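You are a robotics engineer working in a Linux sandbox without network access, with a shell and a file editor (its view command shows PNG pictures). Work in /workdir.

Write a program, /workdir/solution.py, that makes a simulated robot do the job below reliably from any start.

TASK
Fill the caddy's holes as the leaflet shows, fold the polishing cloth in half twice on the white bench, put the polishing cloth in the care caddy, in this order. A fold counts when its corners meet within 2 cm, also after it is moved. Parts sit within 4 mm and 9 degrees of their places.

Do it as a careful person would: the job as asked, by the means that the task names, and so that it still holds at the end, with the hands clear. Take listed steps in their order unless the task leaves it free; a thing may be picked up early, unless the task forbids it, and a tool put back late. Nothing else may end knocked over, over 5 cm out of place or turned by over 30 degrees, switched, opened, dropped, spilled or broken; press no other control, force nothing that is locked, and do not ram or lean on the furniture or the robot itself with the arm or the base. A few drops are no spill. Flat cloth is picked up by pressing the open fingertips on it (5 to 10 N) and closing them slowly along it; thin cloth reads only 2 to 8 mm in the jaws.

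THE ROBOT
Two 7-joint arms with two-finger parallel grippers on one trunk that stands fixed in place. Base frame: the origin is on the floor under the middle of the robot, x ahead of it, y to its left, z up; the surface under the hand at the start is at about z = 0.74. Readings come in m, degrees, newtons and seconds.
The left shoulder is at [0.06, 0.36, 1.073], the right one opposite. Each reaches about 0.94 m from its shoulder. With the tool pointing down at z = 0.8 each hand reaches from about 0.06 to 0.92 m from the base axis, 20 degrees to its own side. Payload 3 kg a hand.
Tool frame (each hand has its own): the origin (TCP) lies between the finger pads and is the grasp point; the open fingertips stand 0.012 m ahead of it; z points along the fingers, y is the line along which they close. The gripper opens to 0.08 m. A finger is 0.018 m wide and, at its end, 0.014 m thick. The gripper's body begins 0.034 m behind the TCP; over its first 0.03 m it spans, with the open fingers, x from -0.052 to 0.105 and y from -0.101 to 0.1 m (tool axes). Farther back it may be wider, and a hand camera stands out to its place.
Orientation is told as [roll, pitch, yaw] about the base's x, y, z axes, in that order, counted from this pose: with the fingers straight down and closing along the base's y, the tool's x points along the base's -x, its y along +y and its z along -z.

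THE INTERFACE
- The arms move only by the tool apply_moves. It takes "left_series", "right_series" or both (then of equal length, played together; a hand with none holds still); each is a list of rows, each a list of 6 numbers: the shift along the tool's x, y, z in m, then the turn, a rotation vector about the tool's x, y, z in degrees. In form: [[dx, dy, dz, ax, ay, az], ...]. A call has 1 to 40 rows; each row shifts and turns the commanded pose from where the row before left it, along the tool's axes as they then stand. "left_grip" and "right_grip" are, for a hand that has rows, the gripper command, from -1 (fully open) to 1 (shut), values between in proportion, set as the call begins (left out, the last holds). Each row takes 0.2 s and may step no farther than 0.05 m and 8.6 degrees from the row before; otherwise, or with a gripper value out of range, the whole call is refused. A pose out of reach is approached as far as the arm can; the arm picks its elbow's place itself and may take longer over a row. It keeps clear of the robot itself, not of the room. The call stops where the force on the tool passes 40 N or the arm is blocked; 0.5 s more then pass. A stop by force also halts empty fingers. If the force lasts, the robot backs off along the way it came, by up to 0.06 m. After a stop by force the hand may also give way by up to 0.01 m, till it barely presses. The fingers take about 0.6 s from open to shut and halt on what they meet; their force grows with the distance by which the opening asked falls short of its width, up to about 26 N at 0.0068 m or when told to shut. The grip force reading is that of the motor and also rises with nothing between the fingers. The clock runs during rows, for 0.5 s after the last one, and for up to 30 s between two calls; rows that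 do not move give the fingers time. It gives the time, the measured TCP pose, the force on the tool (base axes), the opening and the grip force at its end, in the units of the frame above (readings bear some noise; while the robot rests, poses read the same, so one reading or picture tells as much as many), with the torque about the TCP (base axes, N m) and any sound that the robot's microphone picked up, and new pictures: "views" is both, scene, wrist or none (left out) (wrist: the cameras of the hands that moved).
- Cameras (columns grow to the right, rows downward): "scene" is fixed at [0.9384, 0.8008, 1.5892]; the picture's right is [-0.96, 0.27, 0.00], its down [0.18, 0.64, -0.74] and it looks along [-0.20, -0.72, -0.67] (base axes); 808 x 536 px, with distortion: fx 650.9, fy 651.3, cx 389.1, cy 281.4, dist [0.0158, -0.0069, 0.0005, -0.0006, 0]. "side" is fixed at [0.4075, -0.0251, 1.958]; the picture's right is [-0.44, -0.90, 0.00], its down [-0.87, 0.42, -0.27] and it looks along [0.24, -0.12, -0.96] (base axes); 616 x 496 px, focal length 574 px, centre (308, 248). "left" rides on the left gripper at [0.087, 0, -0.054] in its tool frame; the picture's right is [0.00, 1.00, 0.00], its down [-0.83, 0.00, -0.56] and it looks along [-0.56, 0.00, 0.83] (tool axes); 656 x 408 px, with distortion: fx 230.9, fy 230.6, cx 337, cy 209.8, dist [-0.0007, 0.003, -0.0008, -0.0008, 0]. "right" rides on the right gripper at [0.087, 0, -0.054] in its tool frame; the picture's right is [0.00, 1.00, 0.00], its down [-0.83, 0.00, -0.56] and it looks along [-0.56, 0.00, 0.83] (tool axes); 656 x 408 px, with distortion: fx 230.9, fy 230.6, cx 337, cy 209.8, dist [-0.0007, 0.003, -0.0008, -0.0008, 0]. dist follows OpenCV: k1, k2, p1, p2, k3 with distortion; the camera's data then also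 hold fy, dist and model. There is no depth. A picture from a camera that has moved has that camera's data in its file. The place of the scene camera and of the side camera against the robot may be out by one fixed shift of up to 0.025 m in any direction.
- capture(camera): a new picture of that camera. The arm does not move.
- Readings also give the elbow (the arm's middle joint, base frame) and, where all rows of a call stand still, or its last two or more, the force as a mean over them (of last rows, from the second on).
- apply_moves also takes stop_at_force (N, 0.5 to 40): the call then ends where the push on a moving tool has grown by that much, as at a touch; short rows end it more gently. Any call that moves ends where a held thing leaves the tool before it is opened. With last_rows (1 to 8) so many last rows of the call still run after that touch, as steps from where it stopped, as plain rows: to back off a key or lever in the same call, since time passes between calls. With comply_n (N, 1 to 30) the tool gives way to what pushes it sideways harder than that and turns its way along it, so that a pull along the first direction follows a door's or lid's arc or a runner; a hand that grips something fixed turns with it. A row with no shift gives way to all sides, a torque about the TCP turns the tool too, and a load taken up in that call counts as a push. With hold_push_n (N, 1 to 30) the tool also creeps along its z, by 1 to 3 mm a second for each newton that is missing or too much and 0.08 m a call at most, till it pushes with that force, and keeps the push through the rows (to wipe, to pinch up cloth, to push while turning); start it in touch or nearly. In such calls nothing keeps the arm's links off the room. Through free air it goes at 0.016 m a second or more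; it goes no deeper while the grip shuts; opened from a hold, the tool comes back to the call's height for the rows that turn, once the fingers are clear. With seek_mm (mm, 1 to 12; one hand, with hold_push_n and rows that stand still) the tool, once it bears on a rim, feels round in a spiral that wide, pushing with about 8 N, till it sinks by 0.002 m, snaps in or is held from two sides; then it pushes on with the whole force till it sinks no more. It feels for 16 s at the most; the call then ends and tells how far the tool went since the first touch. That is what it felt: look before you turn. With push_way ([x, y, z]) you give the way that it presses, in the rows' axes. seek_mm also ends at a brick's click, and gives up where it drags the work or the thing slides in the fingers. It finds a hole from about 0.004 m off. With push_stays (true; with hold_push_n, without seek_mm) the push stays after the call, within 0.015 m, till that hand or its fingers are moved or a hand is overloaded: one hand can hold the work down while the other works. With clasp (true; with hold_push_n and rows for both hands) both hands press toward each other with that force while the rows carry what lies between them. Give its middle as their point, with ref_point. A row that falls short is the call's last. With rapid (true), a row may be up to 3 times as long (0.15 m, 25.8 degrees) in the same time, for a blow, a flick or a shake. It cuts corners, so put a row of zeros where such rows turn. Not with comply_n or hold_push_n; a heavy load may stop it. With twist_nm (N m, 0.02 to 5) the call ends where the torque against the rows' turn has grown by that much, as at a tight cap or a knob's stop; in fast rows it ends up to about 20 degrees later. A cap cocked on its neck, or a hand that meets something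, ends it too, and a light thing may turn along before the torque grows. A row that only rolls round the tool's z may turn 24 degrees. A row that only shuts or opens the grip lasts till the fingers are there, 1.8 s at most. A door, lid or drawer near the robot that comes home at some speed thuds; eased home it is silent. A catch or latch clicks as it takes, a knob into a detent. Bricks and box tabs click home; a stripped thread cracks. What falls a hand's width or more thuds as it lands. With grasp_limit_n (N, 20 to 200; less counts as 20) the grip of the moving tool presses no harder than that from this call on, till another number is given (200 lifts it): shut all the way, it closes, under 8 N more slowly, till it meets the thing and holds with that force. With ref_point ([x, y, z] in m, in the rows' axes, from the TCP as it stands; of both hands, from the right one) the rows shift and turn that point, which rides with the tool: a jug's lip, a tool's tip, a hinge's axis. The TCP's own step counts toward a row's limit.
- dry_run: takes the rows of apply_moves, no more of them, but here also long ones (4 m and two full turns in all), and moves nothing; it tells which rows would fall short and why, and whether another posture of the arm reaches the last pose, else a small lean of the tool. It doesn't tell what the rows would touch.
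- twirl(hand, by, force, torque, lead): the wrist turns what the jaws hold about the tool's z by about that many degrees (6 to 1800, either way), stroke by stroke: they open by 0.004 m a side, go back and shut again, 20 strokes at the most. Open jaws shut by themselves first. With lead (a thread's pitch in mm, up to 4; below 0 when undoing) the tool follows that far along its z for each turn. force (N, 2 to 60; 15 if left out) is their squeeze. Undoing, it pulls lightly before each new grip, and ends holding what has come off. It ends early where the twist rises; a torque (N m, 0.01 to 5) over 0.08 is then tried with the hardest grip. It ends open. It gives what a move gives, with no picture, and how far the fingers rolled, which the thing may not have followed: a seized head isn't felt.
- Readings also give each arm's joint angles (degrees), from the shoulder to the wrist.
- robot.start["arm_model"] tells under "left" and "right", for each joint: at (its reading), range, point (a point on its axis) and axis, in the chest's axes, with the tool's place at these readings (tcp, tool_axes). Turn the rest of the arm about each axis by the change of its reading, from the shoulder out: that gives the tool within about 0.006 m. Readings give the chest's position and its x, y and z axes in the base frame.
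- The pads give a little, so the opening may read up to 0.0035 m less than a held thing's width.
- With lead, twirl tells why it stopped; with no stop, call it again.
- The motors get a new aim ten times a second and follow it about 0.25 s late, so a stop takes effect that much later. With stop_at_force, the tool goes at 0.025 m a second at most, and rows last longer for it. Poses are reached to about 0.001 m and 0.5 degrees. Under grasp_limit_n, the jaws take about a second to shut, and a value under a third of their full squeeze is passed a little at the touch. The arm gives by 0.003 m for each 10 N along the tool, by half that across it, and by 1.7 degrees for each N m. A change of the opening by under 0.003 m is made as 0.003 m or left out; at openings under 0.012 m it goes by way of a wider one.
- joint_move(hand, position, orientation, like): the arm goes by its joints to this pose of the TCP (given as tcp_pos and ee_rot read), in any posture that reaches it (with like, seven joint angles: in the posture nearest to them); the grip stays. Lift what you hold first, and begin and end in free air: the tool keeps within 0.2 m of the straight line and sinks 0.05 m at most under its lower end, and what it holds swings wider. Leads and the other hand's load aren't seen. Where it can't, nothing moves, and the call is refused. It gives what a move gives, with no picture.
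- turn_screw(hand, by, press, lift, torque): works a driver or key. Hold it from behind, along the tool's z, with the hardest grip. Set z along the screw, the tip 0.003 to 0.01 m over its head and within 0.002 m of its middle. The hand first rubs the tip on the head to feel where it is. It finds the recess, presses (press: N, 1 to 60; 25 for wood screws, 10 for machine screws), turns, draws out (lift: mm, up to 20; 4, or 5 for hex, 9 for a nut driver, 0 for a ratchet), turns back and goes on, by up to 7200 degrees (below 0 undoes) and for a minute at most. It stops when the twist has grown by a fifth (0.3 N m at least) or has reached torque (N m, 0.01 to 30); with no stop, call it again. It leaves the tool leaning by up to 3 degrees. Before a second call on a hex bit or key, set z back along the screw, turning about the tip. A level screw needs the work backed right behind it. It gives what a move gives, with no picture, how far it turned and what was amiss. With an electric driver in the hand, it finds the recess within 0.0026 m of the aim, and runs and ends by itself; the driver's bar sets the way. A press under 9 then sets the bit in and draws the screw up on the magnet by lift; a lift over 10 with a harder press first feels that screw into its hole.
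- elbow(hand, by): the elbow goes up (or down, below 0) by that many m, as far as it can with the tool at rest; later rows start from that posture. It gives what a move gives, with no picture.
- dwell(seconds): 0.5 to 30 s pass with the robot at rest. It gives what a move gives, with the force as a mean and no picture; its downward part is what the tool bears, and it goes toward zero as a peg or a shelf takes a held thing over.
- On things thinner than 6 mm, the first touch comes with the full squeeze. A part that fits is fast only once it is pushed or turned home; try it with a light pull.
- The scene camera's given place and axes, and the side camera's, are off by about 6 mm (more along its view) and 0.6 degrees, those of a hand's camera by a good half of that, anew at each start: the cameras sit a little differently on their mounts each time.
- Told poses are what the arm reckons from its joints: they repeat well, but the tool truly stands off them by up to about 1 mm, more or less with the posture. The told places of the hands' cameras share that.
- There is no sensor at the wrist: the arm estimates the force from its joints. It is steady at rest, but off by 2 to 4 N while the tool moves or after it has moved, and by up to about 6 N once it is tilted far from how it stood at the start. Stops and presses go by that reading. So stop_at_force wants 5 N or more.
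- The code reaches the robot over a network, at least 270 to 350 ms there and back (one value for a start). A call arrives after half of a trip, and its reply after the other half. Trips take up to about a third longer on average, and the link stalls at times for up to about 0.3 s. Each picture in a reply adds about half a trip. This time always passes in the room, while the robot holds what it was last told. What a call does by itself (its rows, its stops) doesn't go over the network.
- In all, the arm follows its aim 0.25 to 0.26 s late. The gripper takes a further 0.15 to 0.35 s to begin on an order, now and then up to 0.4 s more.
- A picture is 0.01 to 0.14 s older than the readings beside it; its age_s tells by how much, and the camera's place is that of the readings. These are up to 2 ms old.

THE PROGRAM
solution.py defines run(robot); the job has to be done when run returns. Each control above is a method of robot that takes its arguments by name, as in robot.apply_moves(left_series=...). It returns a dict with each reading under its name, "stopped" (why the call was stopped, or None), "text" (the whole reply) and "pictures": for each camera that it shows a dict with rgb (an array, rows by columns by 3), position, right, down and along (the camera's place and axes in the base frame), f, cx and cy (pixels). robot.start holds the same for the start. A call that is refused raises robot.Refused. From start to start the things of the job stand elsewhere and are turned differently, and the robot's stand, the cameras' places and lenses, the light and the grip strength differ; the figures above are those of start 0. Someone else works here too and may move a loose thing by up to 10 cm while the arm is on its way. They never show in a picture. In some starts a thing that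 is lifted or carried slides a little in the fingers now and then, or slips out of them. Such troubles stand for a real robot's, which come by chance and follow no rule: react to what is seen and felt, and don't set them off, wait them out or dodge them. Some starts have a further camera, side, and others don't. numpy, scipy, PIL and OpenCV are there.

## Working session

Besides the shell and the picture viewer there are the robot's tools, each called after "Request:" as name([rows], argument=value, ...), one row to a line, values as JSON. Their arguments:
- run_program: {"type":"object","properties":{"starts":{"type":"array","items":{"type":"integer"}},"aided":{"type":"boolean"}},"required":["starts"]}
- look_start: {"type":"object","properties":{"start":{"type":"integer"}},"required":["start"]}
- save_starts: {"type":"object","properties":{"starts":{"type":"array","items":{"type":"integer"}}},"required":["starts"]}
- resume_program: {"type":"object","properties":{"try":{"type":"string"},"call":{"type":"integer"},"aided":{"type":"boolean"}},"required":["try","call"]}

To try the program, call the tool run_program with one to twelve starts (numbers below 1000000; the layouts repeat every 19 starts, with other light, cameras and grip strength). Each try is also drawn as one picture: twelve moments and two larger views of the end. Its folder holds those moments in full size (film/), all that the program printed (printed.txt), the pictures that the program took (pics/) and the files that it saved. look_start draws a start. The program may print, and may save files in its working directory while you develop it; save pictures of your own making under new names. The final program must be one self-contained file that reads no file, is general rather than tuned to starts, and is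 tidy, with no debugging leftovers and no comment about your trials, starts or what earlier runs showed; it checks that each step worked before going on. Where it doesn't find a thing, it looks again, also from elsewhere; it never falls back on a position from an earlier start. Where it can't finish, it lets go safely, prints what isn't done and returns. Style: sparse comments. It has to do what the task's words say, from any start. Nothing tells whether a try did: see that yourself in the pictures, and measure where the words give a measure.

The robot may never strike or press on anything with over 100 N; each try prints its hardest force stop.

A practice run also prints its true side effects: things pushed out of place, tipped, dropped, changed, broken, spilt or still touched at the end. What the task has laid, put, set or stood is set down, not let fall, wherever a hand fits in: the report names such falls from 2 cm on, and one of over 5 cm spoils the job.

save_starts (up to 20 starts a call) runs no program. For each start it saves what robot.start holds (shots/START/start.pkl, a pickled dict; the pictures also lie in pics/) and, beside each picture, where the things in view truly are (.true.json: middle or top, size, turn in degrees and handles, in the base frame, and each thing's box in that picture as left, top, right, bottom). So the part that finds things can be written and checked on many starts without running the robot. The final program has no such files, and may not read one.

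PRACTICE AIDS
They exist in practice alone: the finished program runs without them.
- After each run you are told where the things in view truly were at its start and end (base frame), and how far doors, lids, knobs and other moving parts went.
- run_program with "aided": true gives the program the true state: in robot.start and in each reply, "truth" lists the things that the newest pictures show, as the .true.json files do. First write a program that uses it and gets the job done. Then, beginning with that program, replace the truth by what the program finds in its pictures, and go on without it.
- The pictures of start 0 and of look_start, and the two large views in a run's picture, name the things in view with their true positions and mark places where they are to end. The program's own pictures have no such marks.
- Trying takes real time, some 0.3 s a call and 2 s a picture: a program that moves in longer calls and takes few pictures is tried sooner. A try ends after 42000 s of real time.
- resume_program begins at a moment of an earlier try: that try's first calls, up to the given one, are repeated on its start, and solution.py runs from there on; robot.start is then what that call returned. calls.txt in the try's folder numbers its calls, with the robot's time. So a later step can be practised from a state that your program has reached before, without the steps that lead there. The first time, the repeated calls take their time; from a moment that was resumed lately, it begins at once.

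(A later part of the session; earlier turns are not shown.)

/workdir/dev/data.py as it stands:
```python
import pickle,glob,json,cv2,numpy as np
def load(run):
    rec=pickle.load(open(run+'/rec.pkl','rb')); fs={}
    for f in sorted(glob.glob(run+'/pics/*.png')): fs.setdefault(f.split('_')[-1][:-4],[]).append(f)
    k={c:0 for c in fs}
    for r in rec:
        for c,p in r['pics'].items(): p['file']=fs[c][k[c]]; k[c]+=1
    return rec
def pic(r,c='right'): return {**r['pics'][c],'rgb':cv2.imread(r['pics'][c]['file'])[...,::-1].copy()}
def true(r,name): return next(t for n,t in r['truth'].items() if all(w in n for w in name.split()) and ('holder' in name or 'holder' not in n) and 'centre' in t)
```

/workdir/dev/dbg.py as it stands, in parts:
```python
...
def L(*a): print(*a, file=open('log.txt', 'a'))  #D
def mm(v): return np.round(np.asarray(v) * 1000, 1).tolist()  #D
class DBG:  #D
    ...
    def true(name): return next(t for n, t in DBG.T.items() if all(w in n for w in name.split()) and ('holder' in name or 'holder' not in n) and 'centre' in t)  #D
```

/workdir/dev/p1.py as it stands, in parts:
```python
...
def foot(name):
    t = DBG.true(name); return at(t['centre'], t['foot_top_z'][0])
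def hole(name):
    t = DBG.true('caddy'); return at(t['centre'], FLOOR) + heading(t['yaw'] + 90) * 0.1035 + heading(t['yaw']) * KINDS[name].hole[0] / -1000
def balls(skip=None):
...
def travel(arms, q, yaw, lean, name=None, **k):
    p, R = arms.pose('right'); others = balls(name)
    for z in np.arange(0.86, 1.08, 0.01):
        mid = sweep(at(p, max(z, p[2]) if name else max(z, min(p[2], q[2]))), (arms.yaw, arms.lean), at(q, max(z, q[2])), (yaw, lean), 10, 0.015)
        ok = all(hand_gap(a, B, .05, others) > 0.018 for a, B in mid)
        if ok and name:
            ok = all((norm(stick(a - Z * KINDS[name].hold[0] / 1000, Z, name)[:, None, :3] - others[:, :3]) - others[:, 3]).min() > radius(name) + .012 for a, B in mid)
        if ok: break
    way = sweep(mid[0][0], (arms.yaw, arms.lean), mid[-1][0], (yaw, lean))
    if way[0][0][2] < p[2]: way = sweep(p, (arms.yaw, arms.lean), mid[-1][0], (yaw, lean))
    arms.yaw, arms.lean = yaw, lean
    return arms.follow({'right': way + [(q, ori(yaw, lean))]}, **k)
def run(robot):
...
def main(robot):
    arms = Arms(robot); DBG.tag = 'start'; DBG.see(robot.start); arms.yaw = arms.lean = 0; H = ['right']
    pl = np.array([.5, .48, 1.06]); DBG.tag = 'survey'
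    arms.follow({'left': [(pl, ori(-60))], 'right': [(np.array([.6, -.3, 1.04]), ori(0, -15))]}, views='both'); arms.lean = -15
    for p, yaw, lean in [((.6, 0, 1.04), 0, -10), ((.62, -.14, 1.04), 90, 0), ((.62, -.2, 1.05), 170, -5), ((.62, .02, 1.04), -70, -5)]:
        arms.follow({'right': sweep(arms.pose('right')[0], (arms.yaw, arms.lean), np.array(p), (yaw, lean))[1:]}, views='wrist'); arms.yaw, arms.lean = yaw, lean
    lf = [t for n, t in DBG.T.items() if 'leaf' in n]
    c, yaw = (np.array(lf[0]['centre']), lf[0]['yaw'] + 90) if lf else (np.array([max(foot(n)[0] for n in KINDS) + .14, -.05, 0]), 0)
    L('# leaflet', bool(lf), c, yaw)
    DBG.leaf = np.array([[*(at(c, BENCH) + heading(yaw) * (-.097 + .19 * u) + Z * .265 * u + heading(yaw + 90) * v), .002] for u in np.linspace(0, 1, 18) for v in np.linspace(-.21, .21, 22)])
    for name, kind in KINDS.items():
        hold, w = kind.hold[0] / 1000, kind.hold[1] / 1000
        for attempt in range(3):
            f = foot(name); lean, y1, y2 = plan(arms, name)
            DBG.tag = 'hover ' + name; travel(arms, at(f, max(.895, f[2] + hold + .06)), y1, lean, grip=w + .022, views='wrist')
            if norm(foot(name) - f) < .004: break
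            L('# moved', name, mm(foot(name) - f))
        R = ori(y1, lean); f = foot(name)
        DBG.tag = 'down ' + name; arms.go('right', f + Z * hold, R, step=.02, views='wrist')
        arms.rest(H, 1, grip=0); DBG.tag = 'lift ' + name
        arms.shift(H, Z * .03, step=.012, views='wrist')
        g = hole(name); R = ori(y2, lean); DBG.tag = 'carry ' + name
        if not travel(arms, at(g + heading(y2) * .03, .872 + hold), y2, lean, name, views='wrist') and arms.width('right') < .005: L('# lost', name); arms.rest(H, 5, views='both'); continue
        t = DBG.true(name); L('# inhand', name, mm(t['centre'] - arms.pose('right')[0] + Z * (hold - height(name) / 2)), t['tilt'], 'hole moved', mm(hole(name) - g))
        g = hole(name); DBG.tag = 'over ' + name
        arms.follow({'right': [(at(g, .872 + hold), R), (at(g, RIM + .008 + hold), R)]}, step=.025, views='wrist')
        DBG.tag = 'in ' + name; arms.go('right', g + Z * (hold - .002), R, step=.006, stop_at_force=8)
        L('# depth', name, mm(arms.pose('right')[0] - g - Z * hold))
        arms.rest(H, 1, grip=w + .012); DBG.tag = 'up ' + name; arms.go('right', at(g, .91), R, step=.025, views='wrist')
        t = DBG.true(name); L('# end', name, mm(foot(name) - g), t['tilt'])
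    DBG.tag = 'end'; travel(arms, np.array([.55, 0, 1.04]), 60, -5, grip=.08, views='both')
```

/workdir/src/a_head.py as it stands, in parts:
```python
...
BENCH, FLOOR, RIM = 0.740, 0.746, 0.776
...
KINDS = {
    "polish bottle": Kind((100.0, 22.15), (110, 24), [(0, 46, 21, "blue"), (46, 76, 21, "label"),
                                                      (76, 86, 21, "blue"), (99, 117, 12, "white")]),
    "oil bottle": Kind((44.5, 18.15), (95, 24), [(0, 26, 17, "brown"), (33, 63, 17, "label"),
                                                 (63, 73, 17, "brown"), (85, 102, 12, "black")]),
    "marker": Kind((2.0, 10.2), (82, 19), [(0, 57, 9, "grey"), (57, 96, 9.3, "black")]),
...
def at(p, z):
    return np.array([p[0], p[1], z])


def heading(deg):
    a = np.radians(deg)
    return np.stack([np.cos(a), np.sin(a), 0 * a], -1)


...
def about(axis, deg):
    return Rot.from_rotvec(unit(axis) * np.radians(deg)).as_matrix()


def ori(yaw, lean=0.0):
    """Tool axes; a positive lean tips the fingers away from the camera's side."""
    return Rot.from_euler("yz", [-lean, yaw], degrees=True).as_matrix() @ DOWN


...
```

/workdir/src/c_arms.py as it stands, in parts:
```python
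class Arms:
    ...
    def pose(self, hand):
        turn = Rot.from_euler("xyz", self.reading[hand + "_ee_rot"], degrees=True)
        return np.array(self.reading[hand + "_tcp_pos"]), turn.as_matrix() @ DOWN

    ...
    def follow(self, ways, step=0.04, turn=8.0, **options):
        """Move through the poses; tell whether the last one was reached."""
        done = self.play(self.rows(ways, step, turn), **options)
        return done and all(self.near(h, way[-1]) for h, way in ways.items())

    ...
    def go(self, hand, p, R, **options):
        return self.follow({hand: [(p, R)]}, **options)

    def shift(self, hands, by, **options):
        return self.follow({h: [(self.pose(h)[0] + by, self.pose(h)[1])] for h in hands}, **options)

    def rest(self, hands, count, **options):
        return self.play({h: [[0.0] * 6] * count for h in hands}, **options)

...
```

```bash
cd /workdir; python - <<'E'
s=open('dev/p1.py').read()
s=s.replace("FLOOR) + heading","0.748) + heading")
s=s.replace("way + [(q, ori(yaw, lean))]}","way + [(q, ori(yaw, lean))] * 3}")
s=s.replace("[(pl, ori(-60))], 'right': [(np.array([.6, -.3, 1.04]), ori(0, -15))]}, views='both'); arms.lean = -15","[(pl, ori(-60))] * 3, 'right': [(np.array([.62, -.02, 1.04]), ori(-65, -5))] * 3}, views='both'); arms.lean = -5; arms.yaw = -65")
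s=s.replace("[((.6, 0, 1.04), 0, -10), ((.62, -.14, 1.04), 90, 0), ((.62, -.2, 1.05), 170, -5), ((.62, .02, 1.04), -70, -5)]","[((.66, 0, 1.04), 0, -5), ((.66, -.3, 1.04), 0, -5), ((.66, -.26, 1.04), 90, -5), ((.7, -.2, 1.05), 170, -5)]")
s=s.replace("(yaw, lean))[1:]}","(yaw, lean))[1:] + [(np.array(p), ori(yaw, lean))] * 2}")
s=s.replace("arms.go('right', f + Z * hold, R, step=.02, views='wrist')\n        arms.rest(H, 1, grip=0); DBG.tag = 'lift ' + name\n        arms.shift(H, Z * .03, step=.012, views='wrist')",
"""arms.go('right', f + Z * hold, R, step=.02)
        arms.rest(H, 1, grip=0, views='wrist'); DBG.tag = 'lift ' + name
        arms.shift(H, Z * .03, step=.012); no = int(os.getcwd().split('start')[-1]); i = list(KINDS).index(name)
        if no >= 203 and i == no % 6:
            DBG.tag = 'drop ' + name; arms.go('right', arms.pose('right')[0] - Y * 0, about(R[:, 1], 25 if lean < 5 else -25) @ R); arms.rest(H, 8, grip=.08); arms.go('right', at(f, .95), R); DBG.tag = 'lying ' + name
            for d, yaw in (((-.06, -.08), 0), ((-.06, .08), 0), ((-.04, -.04), 90)): travel(arms, at(f[:2] + d, .98), yaw, -5, views='wrist')
            continue""")
a=s.index("        g = hole(name); DBG.tag = 'over '"); b=s.index("        arms.rest(H, 1, grip=w + .012)")
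s=s[:a]+"""        g = hole(name); DBG.tag = 'over ' + name; e = heading(y2 + 45 * ((no + i) % 8)) * .0027
        arms.follow({'right': [(at(g + e, .872 + hold), R)] + [(at(g + e, RIM + .025 + hold), R)] * 3}, step=.025, views='wrist')
        DBG.tag = 'in ' + name; arms.go('right', g + e + Z * (hold - .003), R, step=.005, stop_at_force=6)
        d = arms.pose('right')[0] - g - Z * hold; L('# depth', name, lean, mm(d))
        if d[2] > .015:
            DBG.tag = 'seek ' + name; t0 = arms.reading['clock']; arms.rest(H, 3, hold_push_n=8, seek_mm=4, push_way=(-R[2]).tolist(), views='wrist')
            L('# seek', name, mm(arms.pose('right')[0] - g - Z * hold), DBG.true(name)['tilt'], round(arms.reading['clock'] - t0), '' if no > 200 else arms.reading['text'][:500].replace(chr(10), ' '))
"""+s[b:]
s=s.replace("t = DBG.true(name); L('# end', name, mm(foot(name) - g), t['tilt'])","t = DBG.true(name); L('# end', name, mm(foot(name) - g), t['tilt'], mm(hole(name) - g))")
open('dev/p2.py','w').write(s)
E
cat src/a_head.py dev/dbg.py src/c_arms.py dev/p2.py > solution.py; python dev/fake.py 203 | tail -5;  python dev/fake.py 200 | grep -i -A8 crash
```

```text
# inhand red crayon [-246.9, 265.6, -132.0] 0 hole moved [0.0, 0.0, 0.0]
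# depth red crayon 0 [2.4, -1.2, -3.0]
# end red crayon [-218.7, 275.8, -8.0] 0 [0.0, 0.0, 0.0]
# plan yellow crayon -36 100.0 90.0 gap [14.0, 8.1] ease [15.8, 119.4]
```

Request:
run_program(starts=[200,201,202,203,204,205,206,207,208], aided=true)

```text
start 200: the program ran to its end; ended at 192 s after 70 calls; force stops 0; side effects: none; picture: runs/020_start200/film.png
truly, at the start (base frame, m): care caddy middle [0.532, -0.333, 0.758], turned -84.0 degrees; polish bottle middle [0.748, -0.244, 0.798], turned -166.0 degrees; oil bottle middle [0.597, -0.123, 0.791], turned 7.0 degrees; yellow wax crayon middle [0.667, -0.088, 0.776], turned -113.0 degrees; touch-up marker middle [0.444, -0.118, 0.794], turned -108.0 degrees; red wax crayon middle [0.745, -0.127, 0.776], turned -141.0 degrees; stencil brush middle [0.524, -0.144, 0.797], turned -108.0 degrees; polishing cloth middle [0.576, 0.099, 0.74], its own corners [[0.41, 0.246, 0.741], [0.429, -0.056, 0.741], [0.732, -0.043, 0.741], [0.713, 0.259, 0.741]], 100% lying open; white bench top [0.71, -0.065, 0.74], turned -90.0 degrees; care caddy top [0.503, -0.337, 0.746], turned -84.0 degrees; marker holder middle [0.464, -0.124, 0.75], turned -108.0 degrees
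truly, at the end (base frame, m): care caddy middle [0.534, -0.333, 0.758], turned -83.0 degrees; polish bottle middle [0.622, -0.222, 0.806], turned -166.0 degrees; oil bottle middle [0.631, -0.277, 0.799], turned 9.0 degrees; yellow wax crayon middle [0.649, -0.429, 0.784], turned -13.0 degrees; touch-up marker middle [0.636, -0.318, 0.796], turned -156.0 degrees; red wax crayon middle [0.646, -0.388, 0.784], turned -131.0 degrees; stencil brush middle [0.641, -0.355, 0.799], turned -95.0 degrees; polishing cloth middle [0.576, 0.099, 0.74], its own corners [[0.41, 0.246, 0.741], [0.429, -0.056, 0.741], [0.732, -0.043, 0.741], [0.713, 0.259, 0.741]], 100% lying open; white bench top [0.71, -0.065, 0.74], turned -90.0 degrees; care caddy top [0.505, -0.337, 0.746], turned -83.0 degrees; marker holder middle [0.464, -0.124, 0.75], turned -108.0 degrees; leg foot middle [0.75, 0.57, 0.773], turned -90.0 degrees; leg foot middle [0.75, 0.66, 0.773], turned -90.0 degrees; leg tube middle [0.7, 0.742, 0.784], turned -90.0 degrees; foot holder middle [0.795, 0.615, 0.751], turned -90.0 degrees; leg foot middle [0.84, 0.57, 0.773], turned -90.0 degrees

start 201: the program ran to its end; ended at 193 s after 70 calls; force stops 0; side effects: none; picture: runs/020_start201/film.png
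truly, at the start (base frame, m): care caddy middle [0.601, -0.304, 0.758], turned 61.0 degrees; polish bottle middle [0.65, -0.037, 0.798], turned 97.0 degrees; oil bottle middle [0.759, -0.04, 0.791], turned 121.0 degrees; yellow wax crayon middle [0.749, 0.025, 0.776], turned -169.0 degrees; touch-up marker middle [0.447, -0.072, 0.794], turned -91.0 degrees; red wax crayon middle [0.592, -0.094, 0.776], turned -167.0 degrees; stencil brush middle [0.531, -0.073, 0.797], turned -91.0 degrees; polishing cloth middle [0.576, 0.149, 0.74], its own corners [[0.41, 0.296, 0.741], [0.429, -0.006, 0.741], [0.732, 0.007, 0.741], [0.714, 0.309, 0.741]], 100% lying open; white bench top [0.71, -0.015, 0.74], turned -90.0 degrees; care caddy top [0.627, -0.318, 0.746], turned 61.0 degrees; marker holder middle [0.468, -0.072, 0.75], turned -91.0 degrees
truly, at the end (base frame, m): care caddy middle [0.6, -0.305, 0.758], turned 60.0 degrees; polish bottle middle [0.461, -0.34, 0.806], turned 95.0 degrees; oil bottle middle [0.487, -0.292, 0.799], turned 65.0 degrees; yellow wax crayon middle [0.565, -0.16, 0.784], turned -9.0 degrees; touch-up marker middle [0.508, -0.256, 0.796], turned -132.0 degrees; red wax crayon middle [0.546, -0.195, 0.784], turned -167.0 degrees; stencil brush middle [0.527, -0.225, 0.799], turned -91.0 degrees; polishing cloth middle [0.576, 0.149, 0.74], its own corners [[0.41, 0.296, 0.741], [0.429, -0.006, 0.741], [0.732, 0.007, 0.741], [0.714, 0.309, 0.741]], 100% lying open; white bench top [0.71, -0.015, 0.74], turned -90.0 degrees; care caddy top [0.625, -0.32, 0.746], turned 60.0 degrees; marker holder middle [0.468, -0.072, 0.75], turned -91.0 degrees; leg foot middle [0.75, 0.62, 0.773], turned -90.0 degrees; care kit leaflet middle [0.918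, -0.076, 0.873], turned -90.0 degrees; leg foot middle [0.75, 0.71, 0.773], turned -90.0 degrees

start 202: the program ran to its end; ended at 168 s after 67 calls; force stops 0; side effects: none; picture: runs/020_start202/film.png
truly, at the start (base frame, m): care caddy middle [0.47, -0.315, 0.758], turned -92.0 degrees; polish bottle middle [0.659, -0.123, 0.798], turned 7.0 degrees; oil bottle middle [0.596, -0.125, 0.791], turned -52.0 degrees; yellow wax crayon middle [0.331, -0.103, 0.776], turned 123.0 degrees; touch-up marker middle [0.438, -0.139, 0.794], turned -86.0 degrees; red wax crayon middle [0.39, -0.075, 0.776], turned -10.0 degrees; stencil brush middle [0.522, -0.133, 0.797], turned -86.0 degrees; polishing cloth middle [0.502, 0.105, 0.74], its own corners [[0.347, 0.263, 0.741], [0.344, -0.039, 0.741], [0.648, -0.047, 0.741], [0.65, 0.255, 0.741]], 100% lying open; white bench top [0.66, -0.065, 0.74], turned -90.0 degrees; care caddy top [0.441, -0.314, 0.746], turned -92.0 degrees; marker holder middle [0.459, -0.137, 0.75], turned -86.0 degrees; care kit leaflet middle [0.86, -0.177, 0.873], turned -80.0 degrees
truly, at the end (base frame, m): care caddy middle [0.47, -0.315, 0.758], turned -92.0 degrees; polish bottle middle [0.576, -0.221, 0.806], turned 6.0 degrees; oil bottle middle [0.574, -0.276, 0.799], turned -161.0 degrees; yellow wax crayon middle [0.57, -0.426, 0.784], turned 121.0 degrees; touch-up marker middle [0.573, -0.317, 0.796], turned -67.0 degrees; red wax crayon middle [0.569, -0.39, 0.784], turned -99.0 degrees; stencil brush middle [0.57, -0.351, 0.799], turned -105.0 degrees; polishing cloth middle [0.502, 0.105, 0.74], its own corners [[0.347, 0.263, 0.741], [0.344, -0.039, 0.741], [0.648, -0.047, 0.741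], [0.65, 0.255, 0.741]], 100% lying open; white bench top [0.66, -0.065, 0.74], turned -90.0 degrees; care caddy top [0.441, -0.314, 0.746], turned -92.0 degrees; marker holder middle [0.459, -0.137, 0.75], turned -86.0 degrees; leg foot middle [0.7, 0.57, 0.773], turned -90.0 degrees; leg foot middle [0.7, 0.66, 0.773], turned -90.0 degrees; leg foot middle [0.79, 0.57, 0.773], turned -90.0 degrees; care kit leaflet middle [0.86, -0.177, 0.873], turned -80.0 degrees; leg tube middle [0.65, 0.742, 0.784], turned -90.0 degrees

start 203: the program ran to its end; ended at 193 s after 75 calls; force stops 0; side effects: none; picture: runs/020_start203/film.png
truly, at the start (base frame, m): care caddy middle [0.63, -0.242, 0.758], turned -93.0 degrees; polish bottle middle [0.787, -0.046, 0.798], turned -41.0 degrees; oil bottle middle [0.858, -0.123, 0.791], turned -174.0 degrees; yellow wax crayon middle [0.681, 0.02, 0.776], turned -178.0 degrees; touch-up marker middle [0.619, -0.036, 0.794], turned -99.0 degrees; red wax crayon middle [0.511, -0.043, 0.776], turned 3.0 degrees; stencil brush middle [0.702, -0.049, 0.797], turned -99.0 degrees; polishing cloth middle [0.669, 0.25, 0.74], its own corners [[0.543, 0.432, 0.741], [0.489, 0.135, 0.741], [0.787, 0.075, 0.741], [0.84, 0.372, 0.741]], 100% lying open; white bench top [0.81, 0.035, 0.74], turned -90.0 degrees; care caddy top [0.601, -0.24, 0.746], turned -93.0 degrees; marker holder middle [0.64, -0.04, 0.75], turned -99.0 degrees
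truly, at the end (base frame, m): care caddy middle [0.63, -0.242, 0.758], turned -93.0 degrees; polish bottle middle [0.738, -0.149, 0.806], turned -42.0 degrees; oil bottle middle [0.735, -0.202, 0.799], turned -95.0 degrees; yellow wax crayon middle [0.687, 0.052, 0.75], turned 171.0 degrees; touch-up marker middle [0.733, -0.245, 0.796], turned -57.0 degrees; red wax crayon middle [0.729, -0.317, 0.784], turned -119.0 degrees; stencil brush middle [0.73, -0.281, 0.799], turned -118.0 degrees; polishing cloth middle [0.669, 0.25, 0.74], its own corners [[0.543, 0.432, 0.741], [0.489, 0.135, 0.741], [0.787, 0.075, 0.741], [0.84, 0.372, 0.741]], 100% lying open; white bench top [0.81, 0.035, 0.74], turned -90.0 degrees; care caddy top [0.601, -0.24, 0.746], turned -93.0 degrees; marker holder middle [0.64, -0.04, 0.75], turned -99.0 degrees

start 204: the program ran to its end; ended at 190 s after 72 calls; force stops 0; side effects: none; picture: runs/020_start204/film.png
truly, at the start (base frame, m): care caddy middle [0.636, -0.255, 0.758], turned -95.0 degrees; polish bottle middle [0.824, -0.193, 0.798], turned -179.0 degrees; oil bottle middle [0.699, -0.065, 0.791], turned -149.0 degrees; yellow wax crayon middle [0.592, 0.023, 0.777], turned 25.0 degrees; touch-up marker middle [0.546, -0.07, 0.794], turned -80.0 degrees; red wax crayon middle [0.841, -0.065, 0.776], turned 27.0 degrees; stencil brush middle [0.629, -0.055, 0.797], turned -80.0 degrees; polishing cloth middle [0.676, 0.149, 0.74], its own corners [[0.51, 0.296, 0.741], [0.529, -0.006, 0.741], [0.832, 0.007, 0.741], [0.814, 0.309, 0.741]], 100% lying open; white bench top [0.81, -0.015, 0.74], turned -90.0 degrees; care caddy top [0.607, -0.252, 0.746], turned -95.0 degrees; marker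 holder middle [0.567, -0.066, 0.75], turned -80.0 degrees
truly, at the end (base frame, m): care caddy middle [0.636, -0.255, 0.758], turned -95.0 degrees; polish bottle middle [0.824, -0.181, 0.775], turned -117.0 degrees; oil bottle middle [0.64, -0.257, 0.763], turned 78.0 degrees; yellow wax crayon middle [0.728, -0.37, 0.784], turned 25.0 degrees; touch-up marker middle [0.739, -0.26, 0.796], turned -79.0 degrees; red wax crayon middle [0.733, -0.332, 0.784], turned 137.0 degrees; stencil brush middle [0.735, -0.296, 0.799], turned -75.0 degrees; polishing cloth middle [0.676, 0.149, 0.74], its own corners [[0.51, 0.296, 0.741], [0.529, -0.006, 0.741], [0.832, 0.007, 0.741], [0.814, 0.309, 0.741]], 100% lying open; white bench top [0.81, -0.015, 0.74], turned -90.0 degrees; care caddy top [0.606, -0.252, 0.746], turned -95.0 degrees; marker holder middle [0.567, -0.066, 0.75], turned -80.0 degrees

start 205: the program ran to its end; ended at 187 s after 67 calls; force stops 0; side effects: none; picture: runs/020_start205/film.png
truly, at the start (base frame, m): care caddy middle [0.543, -0.198, 0.758], turned -91.0 degrees; polish bottle middle [0.727, -0.121, 0.798], turned 41.0 degrees; oil bottle middle [0.698, 0.069, 0.791], turned -158.0 degrees; yellow wax crayon middle [0.565, 0.069, 0.776], turned 110.0 degrees; touch-up marker middle [0.552, -0.02, 0.794], turned -94.0 degrees; red wax crayon middle [0.462, 0.052, 0.776], turned 53.0 degrees; stencil brush middle [0.636, -0.026, 0.797], turned -94.0 degrees; polishing cloth middle [0.576, 0.249, 0.74], its own corners [[0.41, 0.396, 0.741], [0.429, 0.094, 0.741], [0.732, 0.107, 0.741], [0.714, 0.409, 0.741]], 100% lying open; white bench top [0.71, 0.085, 0.74], turned -90.0 degrees; care caddy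 top [0.513, -0.198, 0.746], turned -91.0 degrees; marker holder middle [0.573, -0.022, 0.75], turned -94.0 degrees; care kit leaflet middle [0.899, 0.011, 0.873], turned -89.0 degrees
truly, at the end (base frame, m): care caddy middle [0.543, -0.198, 0.758], turned -91.0 degrees; polish bottle middle [0.648, -0.099, 0.806], turned 40.0 degrees; oil bottle middle [0.676, 0.082, 0.757], turned -121.0 degrees; yellow wax crayon middle [0.642, -0.309, 0.784], turned 141.0 degrees; touch-up marker middle [0.646, -0.198, 0.796], turned -105.0 degrees; red wax crayon middle [0.593, -0.12, 0.756], turned 171.0 degrees; stencil brush middle [0.645, -0.235, 0.799], turned 105.0 degrees; polishing cloth middle [0.576, 0.249, 0.74], its own corners [[0.41, 0.396, 0.741], [0.429, 0.094, 0.741], [0.732, 0.107, 0.741], [0.714, 0.409, 0.741]], 100% lying open; white bench top [0.71, 0.085, 0.74], turned -90.0 degrees; care caddy top [0.513, -0.197, 0.746], turned -91.0 degrees; marker holder middle [0.573, -0.022, 0.75], turned -94.0 degrees; care kit leaflet middle [0.899, 0.011, 0.873], turned -89.0 degrees; leg foot middle [0.75, 0.72, 0.773], turned -90.0 degrees

start 206: the program ran to its end; ended at 30 s after 12 calls; force stops 0; side effects: none; picture: runs/020_start206/film.png
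truly, at the start (base frame, m): care caddy middle [0.69, -0.203, 0.758], turned 99.0 degrees; polish bottle middle [0.804, 0.055, 0.798], turned 53.0 degrees; oil bottle middle [0.88, 0.03, 0.791], turned -42.0 degrees; yellow wax crayon middle [0.777, -0.018, 0.776], turned 133.0 degrees; touch-up marker middle [0.6, 0.017, 0.794], turned -75.0 degrees; red wax crayon middle [0.738, 0.076, 0.776], turned 124.0 degrees; stencil brush middle [0.682, 0.038, 0.797], turned -75.0 degrees; polishing cloth middle [0.726, 0.249, 0.74], its own corners [[0.56, 0.396, 0.741], [0.579, 0.094, 0.741], [0.882, 0.107, 0.741], [0.863, 0.409, 0.741]], 100% lying open; white bench top [0.86, 0.085, 0.74], turned -90.0 degrees; care caddy top [0.719, -0.199, 0.746], turned 99.0 degrees; marker holder middle [0.621, 0.022, 0.75], turned -75.0 degrees
truly, at the end (base frame, m): care caddy middle [0.69, -0.203, 0.758], turned 99.0 degrees; polish bottle middle [0.809, 0.05, 0.798], turned 66.0 degrees; oil bottle middle [0.88, 0.03, 0.791], turned -42.0 degrees; yellow wax crayon middle [0.777, -0.018, 0.776], turned 133.0 degrees; touch-up marker middle [0.6, 0.017, 0.794], turned -75.0 degrees; red wax crayon middle [0.738, 0.076, 0.776], turned 124.0 degrees; stencil brush middle [0.682, 0.038, 0.797], turned -75.0 degrees; polishing cloth middle [0.726, 0.249, 0.74], its own corners [[0.56, 0.396, 0.741], [0.579, 0.094, 0.741], [0.882, 0.107, 0.741], [0.863, 0.409, 0.741]], 100% lying open; white bench top [0.86, 0.085, 0.74], turned -90.0 degrees; care caddy top [0.719, -0.199, 0.746], turned 99.0 degrees; marker holder middle [0.621, 0.022, 0.75], turned -75.0 degrees; care kit leaflet middle [1.052, 0.132, 0.873], turned -95.0 degrees

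start 207: the program ran to its end; ended at 169 s after 69 calls; force stops 0; side effects: none; picture: runs/020_start207/film.png
truly, at the start (base frame, m): care caddy middle [0.549, -0.25, 0.758], turned -171.0 degrees; polish bottle middle [0.754, -0.079, 0.798], turned 81.0 degrees; oil bottle middle [0.726, 0.022, 0.791], turned -164.0 degrees; yellow wax crayon middle [0.4, -0.05, 0.776], turned -149.0 degrees; touch-up marker middle [0.518, 0.018, 0.794], turned -93.0 degrees; red wax crayon middle [0.658, -0.06, 0.776], turned 20.0 degrees; stencil brush middle [0.602, 0.013, 0.797], turned -93.0 degrees; polishing cloth middle [0.577, 0.24, 0.74], its own corners [[0.419, 0.395, 0.741], [0.422, 0.093, 0.741], [0.726, 0.091, 0.741], [0.722, 0.392, 0.741]], 100% lying open; white bench top [0.71, 0.035, 0.74], turned -90.0 degrees; care caddy top [0.544, -0.221, 0.746], turned -171.0 degrees; marker holder middle [0.539, 0.017, 0.75], turned -93.0 degrees
truly, at the end (base frame, m): care caddy middle [0.548, -0.25, 0.758], turned -171.0 degrees; polish bottle middle [0.662, -0.335, 0.806], turned 81.0 degrees; oil bottle middle [0.607, -0.345, 0.799], turned -164.0 degrees; yellow wax crayon middle [0.458, -0.369, 0.784], turned -151.0 degrees; touch-up marker middle [0.567, -0.352, 0.796], turned -94.0 degrees; red wax crayon middle [0.495, -0.362, 0.784], turned -19.0 degrees; stencil brush middle [0.654, 0.098, 0.748], turned -131.0 degrees; polishing cloth middle [0.577, 0.24, 0.74], its own corners [[0.419, 0.395, 0.741], [0.422, 0.093, 0.741], [0.726, 0.091, 0.741], [0.722, 0.392, 0.741]], 100% lying open; white bench top [0.71, 0.035, 0.74], turned -90.0 degrees; care caddy top [0.544, -0.221, 0.746], turned -171.0 degrees; marker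 holder middle [0.539, 0.017, 0.75], turned -93.0 degrees; care kit leaflet middle [0.911, 0.058, 0.873], turned -92.0 degrees; leg foot middle [0.75, 0.67, 0.773], turned -90.0 degrees

start 208: the program ran to its end; ended at 200 s after 71 calls; force stops 1, the hardest at 40 N; side effects: none; picture: runs/020_start208/film.png
truly, at the start (base frame, m): care caddy middle [0.736, -0.353, 0.758], turned -176.0 degrees; polish bottle middle [0.884, -0.129, 0.798], turned 94.0 degrees; oil bottle middle [0.794, -0.152, 0.791], turned 64.0 degrees; yellow wax crayon middle [0.565, -0.243, 0.776], turned -90.0 degrees; touch-up marker middle [0.623, -0.159, 0.794], turned -91.0 degrees; red wax crayon middle [0.591, -0.109, 0.776], turned 42.0 degrees; stencil brush middle [0.707, -0.161, 0.797], turned -91.0 degrees; polishing cloth middle [0.751, 0.087, 0.74], its own corners [[0.582, 0.23, 0.741], [0.607, -0.071, 0.741], [0.91, -0.051, 0.741], [0.885, 0.25, 0.741]], 100% lying open; white bench top [0.86, -0.115, 0.74], turned -90.0 degrees; care caddy top [0.734, -0.324, 0.746], turned -176.0 degrees; marker holder middle [0.644, -0.159, 0.75], turned -91.0 degrees
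truly, at the end (base frame, m): care caddy middle [0.736, -0.353, 0.758], turned -175.0 degrees; polish bottle middle [0.95, -0.364, 0.761], turned -97.0 degrees; oil bottle middle [0.786, -0.452, 0.799], turned 65.0 degrees; yellow wax crayon middle [0.636, -0.464, 0.784], turned -90.0 degrees; touch-up marker middle [0.747, -0.455, 0.796], turned -91.0 degrees; red wax crayon middle [0.573, -0.078, 0.75], turned 30.0 degrees; stencil brush middle [0.709, -0.457, 0.799], turned -98.0 degrees; polishing cloth middle [0.751, 0.087, 0.74], its own corners [[0.582, 0.23, 0.741], [0.607, -0.071, 0.741], [0.91, -0.051, 0.741], [0.885, 0.25, 0.741]], 100% lying open; white bench top [0.86, -0.115, 0.74], turned -90.0 degrees; care caddy top [0.733, -0.323, 0.746], turned -175.0 degrees; marker holder middle [0.644, -0.159, 0.75], turned -91.0 degrees
```

```bash
cd /workdir; grep -A2 "# seek" runs/020_start200/log.txt | head -3| cut -c1-700; for s in 200 201 202 203 204 205 206 207 208; do echo == $s; python - <<E
import re
o=''
for l in open('runs/020_start$s/log.txt'):
    w=l.split(); a=re.findall(r'\[.*?\]',l)
    if l.startswith('# inhand'): o+='\n'+w[2][:3]+' ih'+a[0]+l.split(']')[1][:3]
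    elif l.startswith('# depth'): o+=' L'+l.split('[')[0].split()[-1]+' d'+a[0]
    elif l.startswith('# seek'): o+=' S'+a[0]+l.split(']')[1][:6].rstrip()
    elif l.startswith('# end'): o+=' E'+a[0]+l.split(']')[1][:3]
    elif l.startswith(('# lost','# moved','!! crash')) or ('!!' in l and not l.startswith('  in ')): o+='\n  '+l[:22]+l.split('!!')[-1][:110].rstrip()
print(o.replace(', ',',')[1:])
E
done; tail -8 runs/020_start206/log.txt | cut -c1-200
```

```text
# seek oil bottle [0.3, 0.1, -0.4] 0 5 clock: 64.2 left_tcp_pos: [0.5, 0.4798, 1.0607] left_ee_rot: [0.0, 0.3, -59.9] left_contact_force: [1.4, -0.9, 0.2] left_mean force: [0.92, -1.24, 0.08] left_moment: [0.2, 0.29, 0.08] left_grip_width: 0.0799 left_grip_force: 0.0 left_joint angles: [4.2, -15.8, -18.5, 136.6, -6.1, 58.7, -70.3] left_elbow: [0.0509, 0.387, 1.398] right_tcp_pos: [0.6306, -0.2778, 0.8426] right_ee_rot: [-0.2, 12.2, -60.0] right_contact_force: [-1.2, -0.6, -0.1] right_mean force: [-1.08, -0.29, 3.37] right_moment: [0.
  seek oil bottle r [0.6305, -0.2778, 0.8426] [-0.2, 12.2, -60.0] F [-0.9, -0.7, -0.4] w 0.0356 65.8 J [3, 27, 3, 117, 14, 42, 55]  
  up oil bottle r [0.6302, -0.2781, 0.9101] [-0.1, 12.1, -60.0] F [1.2, -1.2, 0.3] w 0.0356 67.2 J [3, 19, 2, 117, 13, 50, 56]  
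== 200
pol ih[-0.6,-0.4,-0.1] 1  L0 d[-2.1,0.2,0.3] E[-2.5,-0.3,0.0] 0 
oil ih[0.1,-0.3,0.1] 0  L-12 d[2.3,-0.8,27.8]
    seek oil bottle r [0 stopped in row 3 (right hand): it sank and bears again,or is held from two sides; the commanded pose is now S[0.3,0.1,-0.4] 0 5 c E[-0.3,-1.1,0.0] 0 
mar ih[-0.1,-1.1,0.8] 1  L-12 d[3.2,-0.1,27.3]
    seek marker r [0.634 stopped in row 3 (right hand): it sank and bears again,or is held from two sides; the commanded pose is now S[-0.2,0.1,-0.6] 1 8 c E[-0.7,0.2,0.0] 0 
bru ih[0.0,0.2,-0.7] 1  L-12 d[1.2,2.4,27.8] S[1.5,2.1,-1.9] 0 19 E[1.5,1.0,0.0] 1 
red ih[0.1,0.0,-0.3] 1  L-36 d[-0.5,2.2,0.0] E[-0.3,2.4,0.0] 0 
yel ih[-0.2,-1.8,-0.2] 1  L0 d[2.2,-1.2,27.8]
    seek yellow crayon r stopped in row 3 (right hand): it sank and bears again,or is held from two sides; the commanded pose is now S[0.6,2.0,-0.3] 0 8 c E[-0.0,-0.4,0.0] 0 
== 201
pol ih[0.0,-0.4,-0.9] 0  L0 d[-1.3,-2.3,28.1]
    seek polish bottle r stopped in row 3 (right hand): it sank and bears again,or is held from two sides; the commanded pose is now S[0.4,-0.6,0.4] 0 6 E[1.0,0.3,0.0] 0 
oil ih[0.6,0.2,-0.1] 0  L-12 d[-1.5,-0.1,26.9] S[-2.2,-0.2,0.6] 0 19 E[-1.9,0.7,0.0] 0 
mar ih[0.3,-0.1,-0.3] 1  L-24 d[-1.9,-1.1,0.2] E[-1.4,-1.0,0.0] 0 
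bru ih[0.2,-0.9,-0.1] 0  L-12 d[-1.1,-2.7,28.4]
    seek brush r [0.5298 stopped in row 3 (right hand): it sank and bears again,or is held from two sides; the commanded pose is now S[2.4,0.0,0.5] 2 9 E[-0.4,-1.2,0.0] 1 
red ih[-0.4,-0.2,-0.2] 0  L-36 d[0.6,-2.0,-0.2] E[0.4,-2.8,0.0] 0 
yel ih[0.9,0.2,0.9] 0  L12 d[-1.0,2.9,27.1]
    seek yellow crayon r stopped in row 3 (right hand): it sank and bears again,or is held from two sides; the commanded pose is now S[-0.8,-0.4,-0.7] 0 6 E[0.1,-1.1,0.0] 0 
== 202
pol ih[-0.5,-0.1,-1.0] 0  L0 d[-0.1,-2.5,0.9] E[-0.9,-2.3,0.0] 0 
oil ih[-0.3,0.6,0.6] 0  L12 d[-0.8,-1.7,0.1] E[-1.0,-1.9,0.0] 0 
mar ih[0.3,0.5,0.5] 0  L12 d[-0.1,-3.0,-0.8] E[-0.5,-1.4,0.0] 0 
bru ih[-0.2,-0.7,-0.6] 0  L-12 d[-1.9,1.6,0.3] E[-2.3,0.6,0.0] 0 
red ih[0.3,-0.8,-0.9] 0  L-36 d[-1.4,-0.7,0.3] E[-2.0,-0.9,0.0] 0 
yel ih[0.4,0.8,0.1] 0  L0 d[2.8,1.8,28.3]
    seek yellow crayon r stopped in row 3 (right hand): it sank and bears again,or is held from two sides; the commanded pose is now S[0.5,1.4,0.3] 1 6 E[0.4,1.5,0.0] 0 
== 203
pol ih[-0.2,0.0,-0.7] 0  L-12 d[2.6,-1.3,1.3] E[-0.6,-1.4,0.0] 0 
oil ih[-0.5,-0.6,-0.4] 0  L-12 d[0.1,2.1,0.4] E[0.3,2.0,0.0] 0 
mar ih[-0.2,-0.5,-0.6] 0  L12 d[2.3,-1.6,27.9]
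    seek marker r [0.732 stopped in row 3 (right hand): it sank and bears again,or is held from two sides; the commanded pose is now S[-1.2,-1.2,-0.7] 1 10 E[-0.5,0.4,0.0] 0 
bru ih[0.3,1.1,-0.5] 0  L-12 d[-2.6,0.1,28.0]
    seek brush r [0.732,stopped in row 3 (right hand): it sank and bears again,or is held from two sides; the commanded pose is now S[0.4,0.7,-0.1] 1 6 E[-1.6,0.4,0.0] 1 
red ih[0.4,-0.7,-0.0] 0  L-36 d[-0.4,-1.9,27.7]
    seek red crayon r [0 stopped in row 3 (right hand): it sank and bears again,or is held from two sides; the commanded pose is now S[-1.5,1.7,-0.2] 0 7 E[-0.7,0.8,0.0] 0 
== 204
oil ih[-0.4,0.5,-0.5] 0  L0 d[2.8,-0.5,28.3] S[3.2,-0.1,27.2] 2 17 E[-77.0,-2.3,-8.0] 11
mar ih[-0.4,0.8,0.9] 0  L-12 d[2.1,2.4,27.2]
    seek marker r [0.739 stopped in row 3 (right hand): it sank and bears again,or is held from two sides; the commanded pose is now S[0.2,2.0,-0.7] 0 8 E[-0.3,2.0,0.0] 0 
bru ih[0.0,0.1,0.1] 0  L12 d[1.9,2.4,27.9]
    seek brush r [0.7348 stopped in row 3 (right hand): it sank and bears again,or is held from two sides; the commanded pose is now S[-1.3,3.5,-0.8] 1 8 E[-1.1,0.9,0.0] 0 
red ih[0.1,0.9,0.9] 1  L32 d[0.8,1.9,26.6]
    seek red crayon r [0 stopped in row 3 (right hand): it sank and bears again,or is held from two sides; the commanded pose is now S[0.2,1.1,-0.8] 0 4 E[0.0,2.3,0.0] 0 
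yel ih[-0.1,0.7,0.4] 2  L0 d[-1.1,2.5,-0.1] E[-1.6,2.6,0.0] 0 
== 205
pol ih[-0.4,-0.3,-0.3] 0  L0 d[2.1,1.7,27.0]
    seek polish bottle r stopped in row 3 (right hand): it sank and bears again,or is held from two sides; the commanded pose is now S[2.6,1.6,0.8] 2 4 E[-0.2,0.8,0.0] 0 
mar ih[0.3,-0.6,0.6] 0  L-12 d[1.3,2.3,27.2]
    seek marker r [0.645 stopped in row 3 (right hand): it sank and bears again,or is held from two sides; the commanded pose is now S[-0.8,2.1,-0.7] 1 7 E[-0.5,0.8,0.0] 0 
bru ih[0.5,-0.1,0.7] 0  L-24 d[0.3,-2.5,27.6]
    seek brush r [0.6464 stopped in row 3 (right hand): it sank and bears again,or is held from two sides; the commanded pose is now S[0.5,1.1,-3.1] 2 18 E[-0.9,-0.2,0.0] 0 
    carry red crayon r [ stopped in row 19 (right hand): the held thing left the tool; the commanded pose is now the measured one
  # lost red crayon
# lost red crayon
yel ih[-0.8,-0.5,-0.2] 0  L0 d[-2.1,1.0,0.3] E[-2.6,-0.2,0.0] 0 
== 206
    carry polish bottle  stopped in row 5 (right hand): the held thing left the tool; the commanded pose is now the measured one
  # lost polish bottle
# lost polish bottle
  !! crash Traceback (mo crash Traceback (most recent call last):
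== 207
pol ih[0.7,0.8,-0.9] 0  L0 d[-0.9,2.2,0.7] E[-1.0,1.6,0.0] 0 
oil ih[1.2,-0.1,-0.1] 0  L-12 d[-2.5,0.1,0.1] E[-1.1,0.3,0.0] 0 
mar ih[0.7,0.5,-0.6] 0  L-12 d[-1.5,-2.2,28.5]
    seek marker r [0.567 stopped in row 3 (right hand): it sank and bears again,or is held from two sides; the commanded pose is now S[0.3,0.1,0.6] 0 6 E[-0.2,-0.1,0.0] 0 
red ih[0.4,0.4,-0.2] 0  L0 d[-1.6,1.7,0.3] E[-0.6,2.3,0.0] 0 
yel ih[0.0,0.5,-0.7] 0  L0 d[-1.5,-0.7,28.2]
    seek yellow crayon r stopped in row 3 (right hand): it sank and bears again,or is held from two sides; the commanded pose is now S[0.9,0.1,0.3] 0 7 E[0.5,0.3,0.0] 0 
== 208
    down polish bottle r stopped in row 1 (right hand): the force on the tool passed its limit at 40 N (the readings are from after th
pol ih[-0.8,-0.3,-2.7] 0  L-36 d[-2.1,0.8,30.6] S[-2.5,0.1,30.0] 4 18 E[107.0,85.3,-15.0] 90
oil ih[-1.3,0.1,-0.6] 0  L-12 d[-1.7,-0.6,1.2] E[-2.4,-0.8,0.0] 0 
mar ih[-0.1,-0.6,0.7] 0  L-12 d[-0.4,-2.7,27.6]
    seek marker r [0.747 stopped in row 3 (right hand): it sank and bears again,or is held from two sides; the commanded pose is now S[0.4,0.1,-0.5] 0 6 E[-0.0,0.9,0.0] 0 
bru ih[-0.2,0.5,-11.3] 0  L-12 d[2.1,-2.0,39.9]
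    seek brush r [0.7125 stopped in row 3 (right hand): it sank and bears again,or is held from two sides; the commanded pose is now S[1.4,3.2,11.3] 2 11 E[-0.1,2.1,0.0] 1 
yel ih[0.1,-0.6,0.1] 1  L0 d[-1.9,-1.9,27.6]
    seek yellow crayon r stopped in row 3 (right hand): it sank and bears again,or is held from two sides; the commanded pose is now S[0.6,0.9,-0.3] 0 6 E[-0.4,0.6,0.0] 0 
         ~~~~^^^^^^^
  File "solution.py", line 262, in main
    f = foot(name); lean, y1, y2 = plan(arms, name)
                                   ~~~~^^^^^^^^^^^^
  File "solution.py", line 230, in plan
    raise Trouble(name)
<run_path>.Trouble: oil bottle
```

```bash
cd /workdir
grep -B3 -A2 "passed its limit" runs/020_start208/log.txt | cut -c1-150; python dev/v1.py runs/020_start20*; grep -l "left the tool" runs/01[0-8]*/log.txt
```

```text
# plan polish bottle -36 190.0 160.0 gap [19.9, 65.4] ease [49.2, 51.4]
  hover polish bottle r [0.8839, -0.1292, 0.9101] [0.3, 36.1, -169.7] F [1.7, 0.6, 2.3] w 0.0459 20.9 J [1, 58, 21, 69, -42, 23, -149]  
  down polish bottle r [0.8841, -0.1285, 0.8507] [0.3, 36.2, -169.7] F [-0.4, 0.4, 1.0] w 0.0459 22.8 J [3, 64, 18, 66, -44, 20, -147]  
  down polish bottle r [0.8844, -0.1288, 0.8532] [0.1, 36.2, -169.8] F [-2.2, 0.8, 2.9] w 0.0232 24.2 J [2, 64, 18, 66, -44, 20, -147] !! stopped in r
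  lift polish bottle r [0.8844, -0.1288, 0.8823] [0.3, 36.1, -169.7] F [-1.2, 0.1, -1.1] w 0.0232 25.8 J [2, 60, 20, 68, -43, 21, -148]  
  carry polish bottle r [0.8148, -0.4387, 0.9822] [-0.2, 36.2, 160.1] F [-0.2, 0.4, 0.5] w 0.0232 29.4 J [-17, 31, 11, 100, -42, 17, -133]  
200 [2.0, 4.0] [-1.2, -0.1] 0.5 35 rms 0.57 [-0.4, 1.9, -8.9, 0.4, 1.0, 2.2] 4.0s
     [[0.8, -0.3], [0.1, -1.0], [-0.6, -0.5], [-0.0, -0.4], [1.1, 1.0], [2.1, 2.8]]
201 [-1.0, 2.0] [-0.8, -0.3] -0.1 30 rms 0.68 [-1.4, 0.5, 1.3, -7.0, 5.5, 1.9] 4.4s
     [[3.3, 0.8], [2.1, -0.5], [1.0, -0.0], [1.6, -1.3], [2.6, -1.2], [3.0, -0.1]]
202 [4.0, 1.0] [-1.8, -0.1] -0.1 30 rms 0.70 [0.2, 0.3, -7.1, 5.8, 1.7, 3.3] 4.0s
     [[1.6, -0.7], [1.0, -1.7], [0.6, -0.7], [0.6, -0.7], [0.9, 0.1], [0.8, 0.6]]
203 [0.0, 6.0] [-0.9, 0.9] 0.5 36 rms 0.48 [1.4, 0.5, -9.5, 7.7, 3.0, -5.8] 4.1s
     [[0.5, -0.8], [0.1, -0.7], [0.2, -1.0], [-0.0, -0.2], [0.3, -0.7]]
204 [0.0, 1.0] [-0.9, 0.4] 0.1 36 rms 0.56 [0.6, 0.8, -1.2, 4.7, 1.9, 0.3] 4.1s
     [[-0.3, -0.5], [-0.8, 0.6], [-0.0, -0.2], None, [0.5, 1.2]]
205 [0.0, 4.0] [-1.7, 0.3] -0.0 36 rms 0.43 [-0.4, 3.7, -1.6, 5.7, -2.6, 1.7] 4.4s
     [[0.0, -1.3], [-0.1, 0.7], [0.5, -0.4], [0.5, 2.0]]
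206 [0.0, 0.0] [0.0, 1.0] -0.1 36 rms 0.48 [-2.1, 0.2, -3.9, -0.2, -1.3, 5.3] 4.1s
     []
207 [0.0, 2.0] [-2.0, 1.2] 0.1 28 rms 0.69 [1.1, 1.1, -2.2, -0.4, -1.7, -3.9] 3.7s
     [[0.5, 0.7], [1.1, 0.7], [0.7, 0.6], [1.3, 0.2], [2.1, 0.5]]
208 [-1.0, 3.0] [0.1, -0.0] 0.2 28 rms 0.60 [-3.4, 0.4, -4.2, -2.9, 5.1, -4.8] 4.3s
     [[-1.1, 2.1], [0.2, 2.4], [-1.4, 2.5], [-1.0, 2.2], [1.3, 0.6]]
runs/010_start6/log.txt
runs/011_start20/log.txt
runs/011_start44/log.txt
runs/011_start6/log.txt
runs/011_start63/log.txt
runs/011_start82/log.txt
runs/012_start77/log.txt
runs/012_start96/log.txt
```

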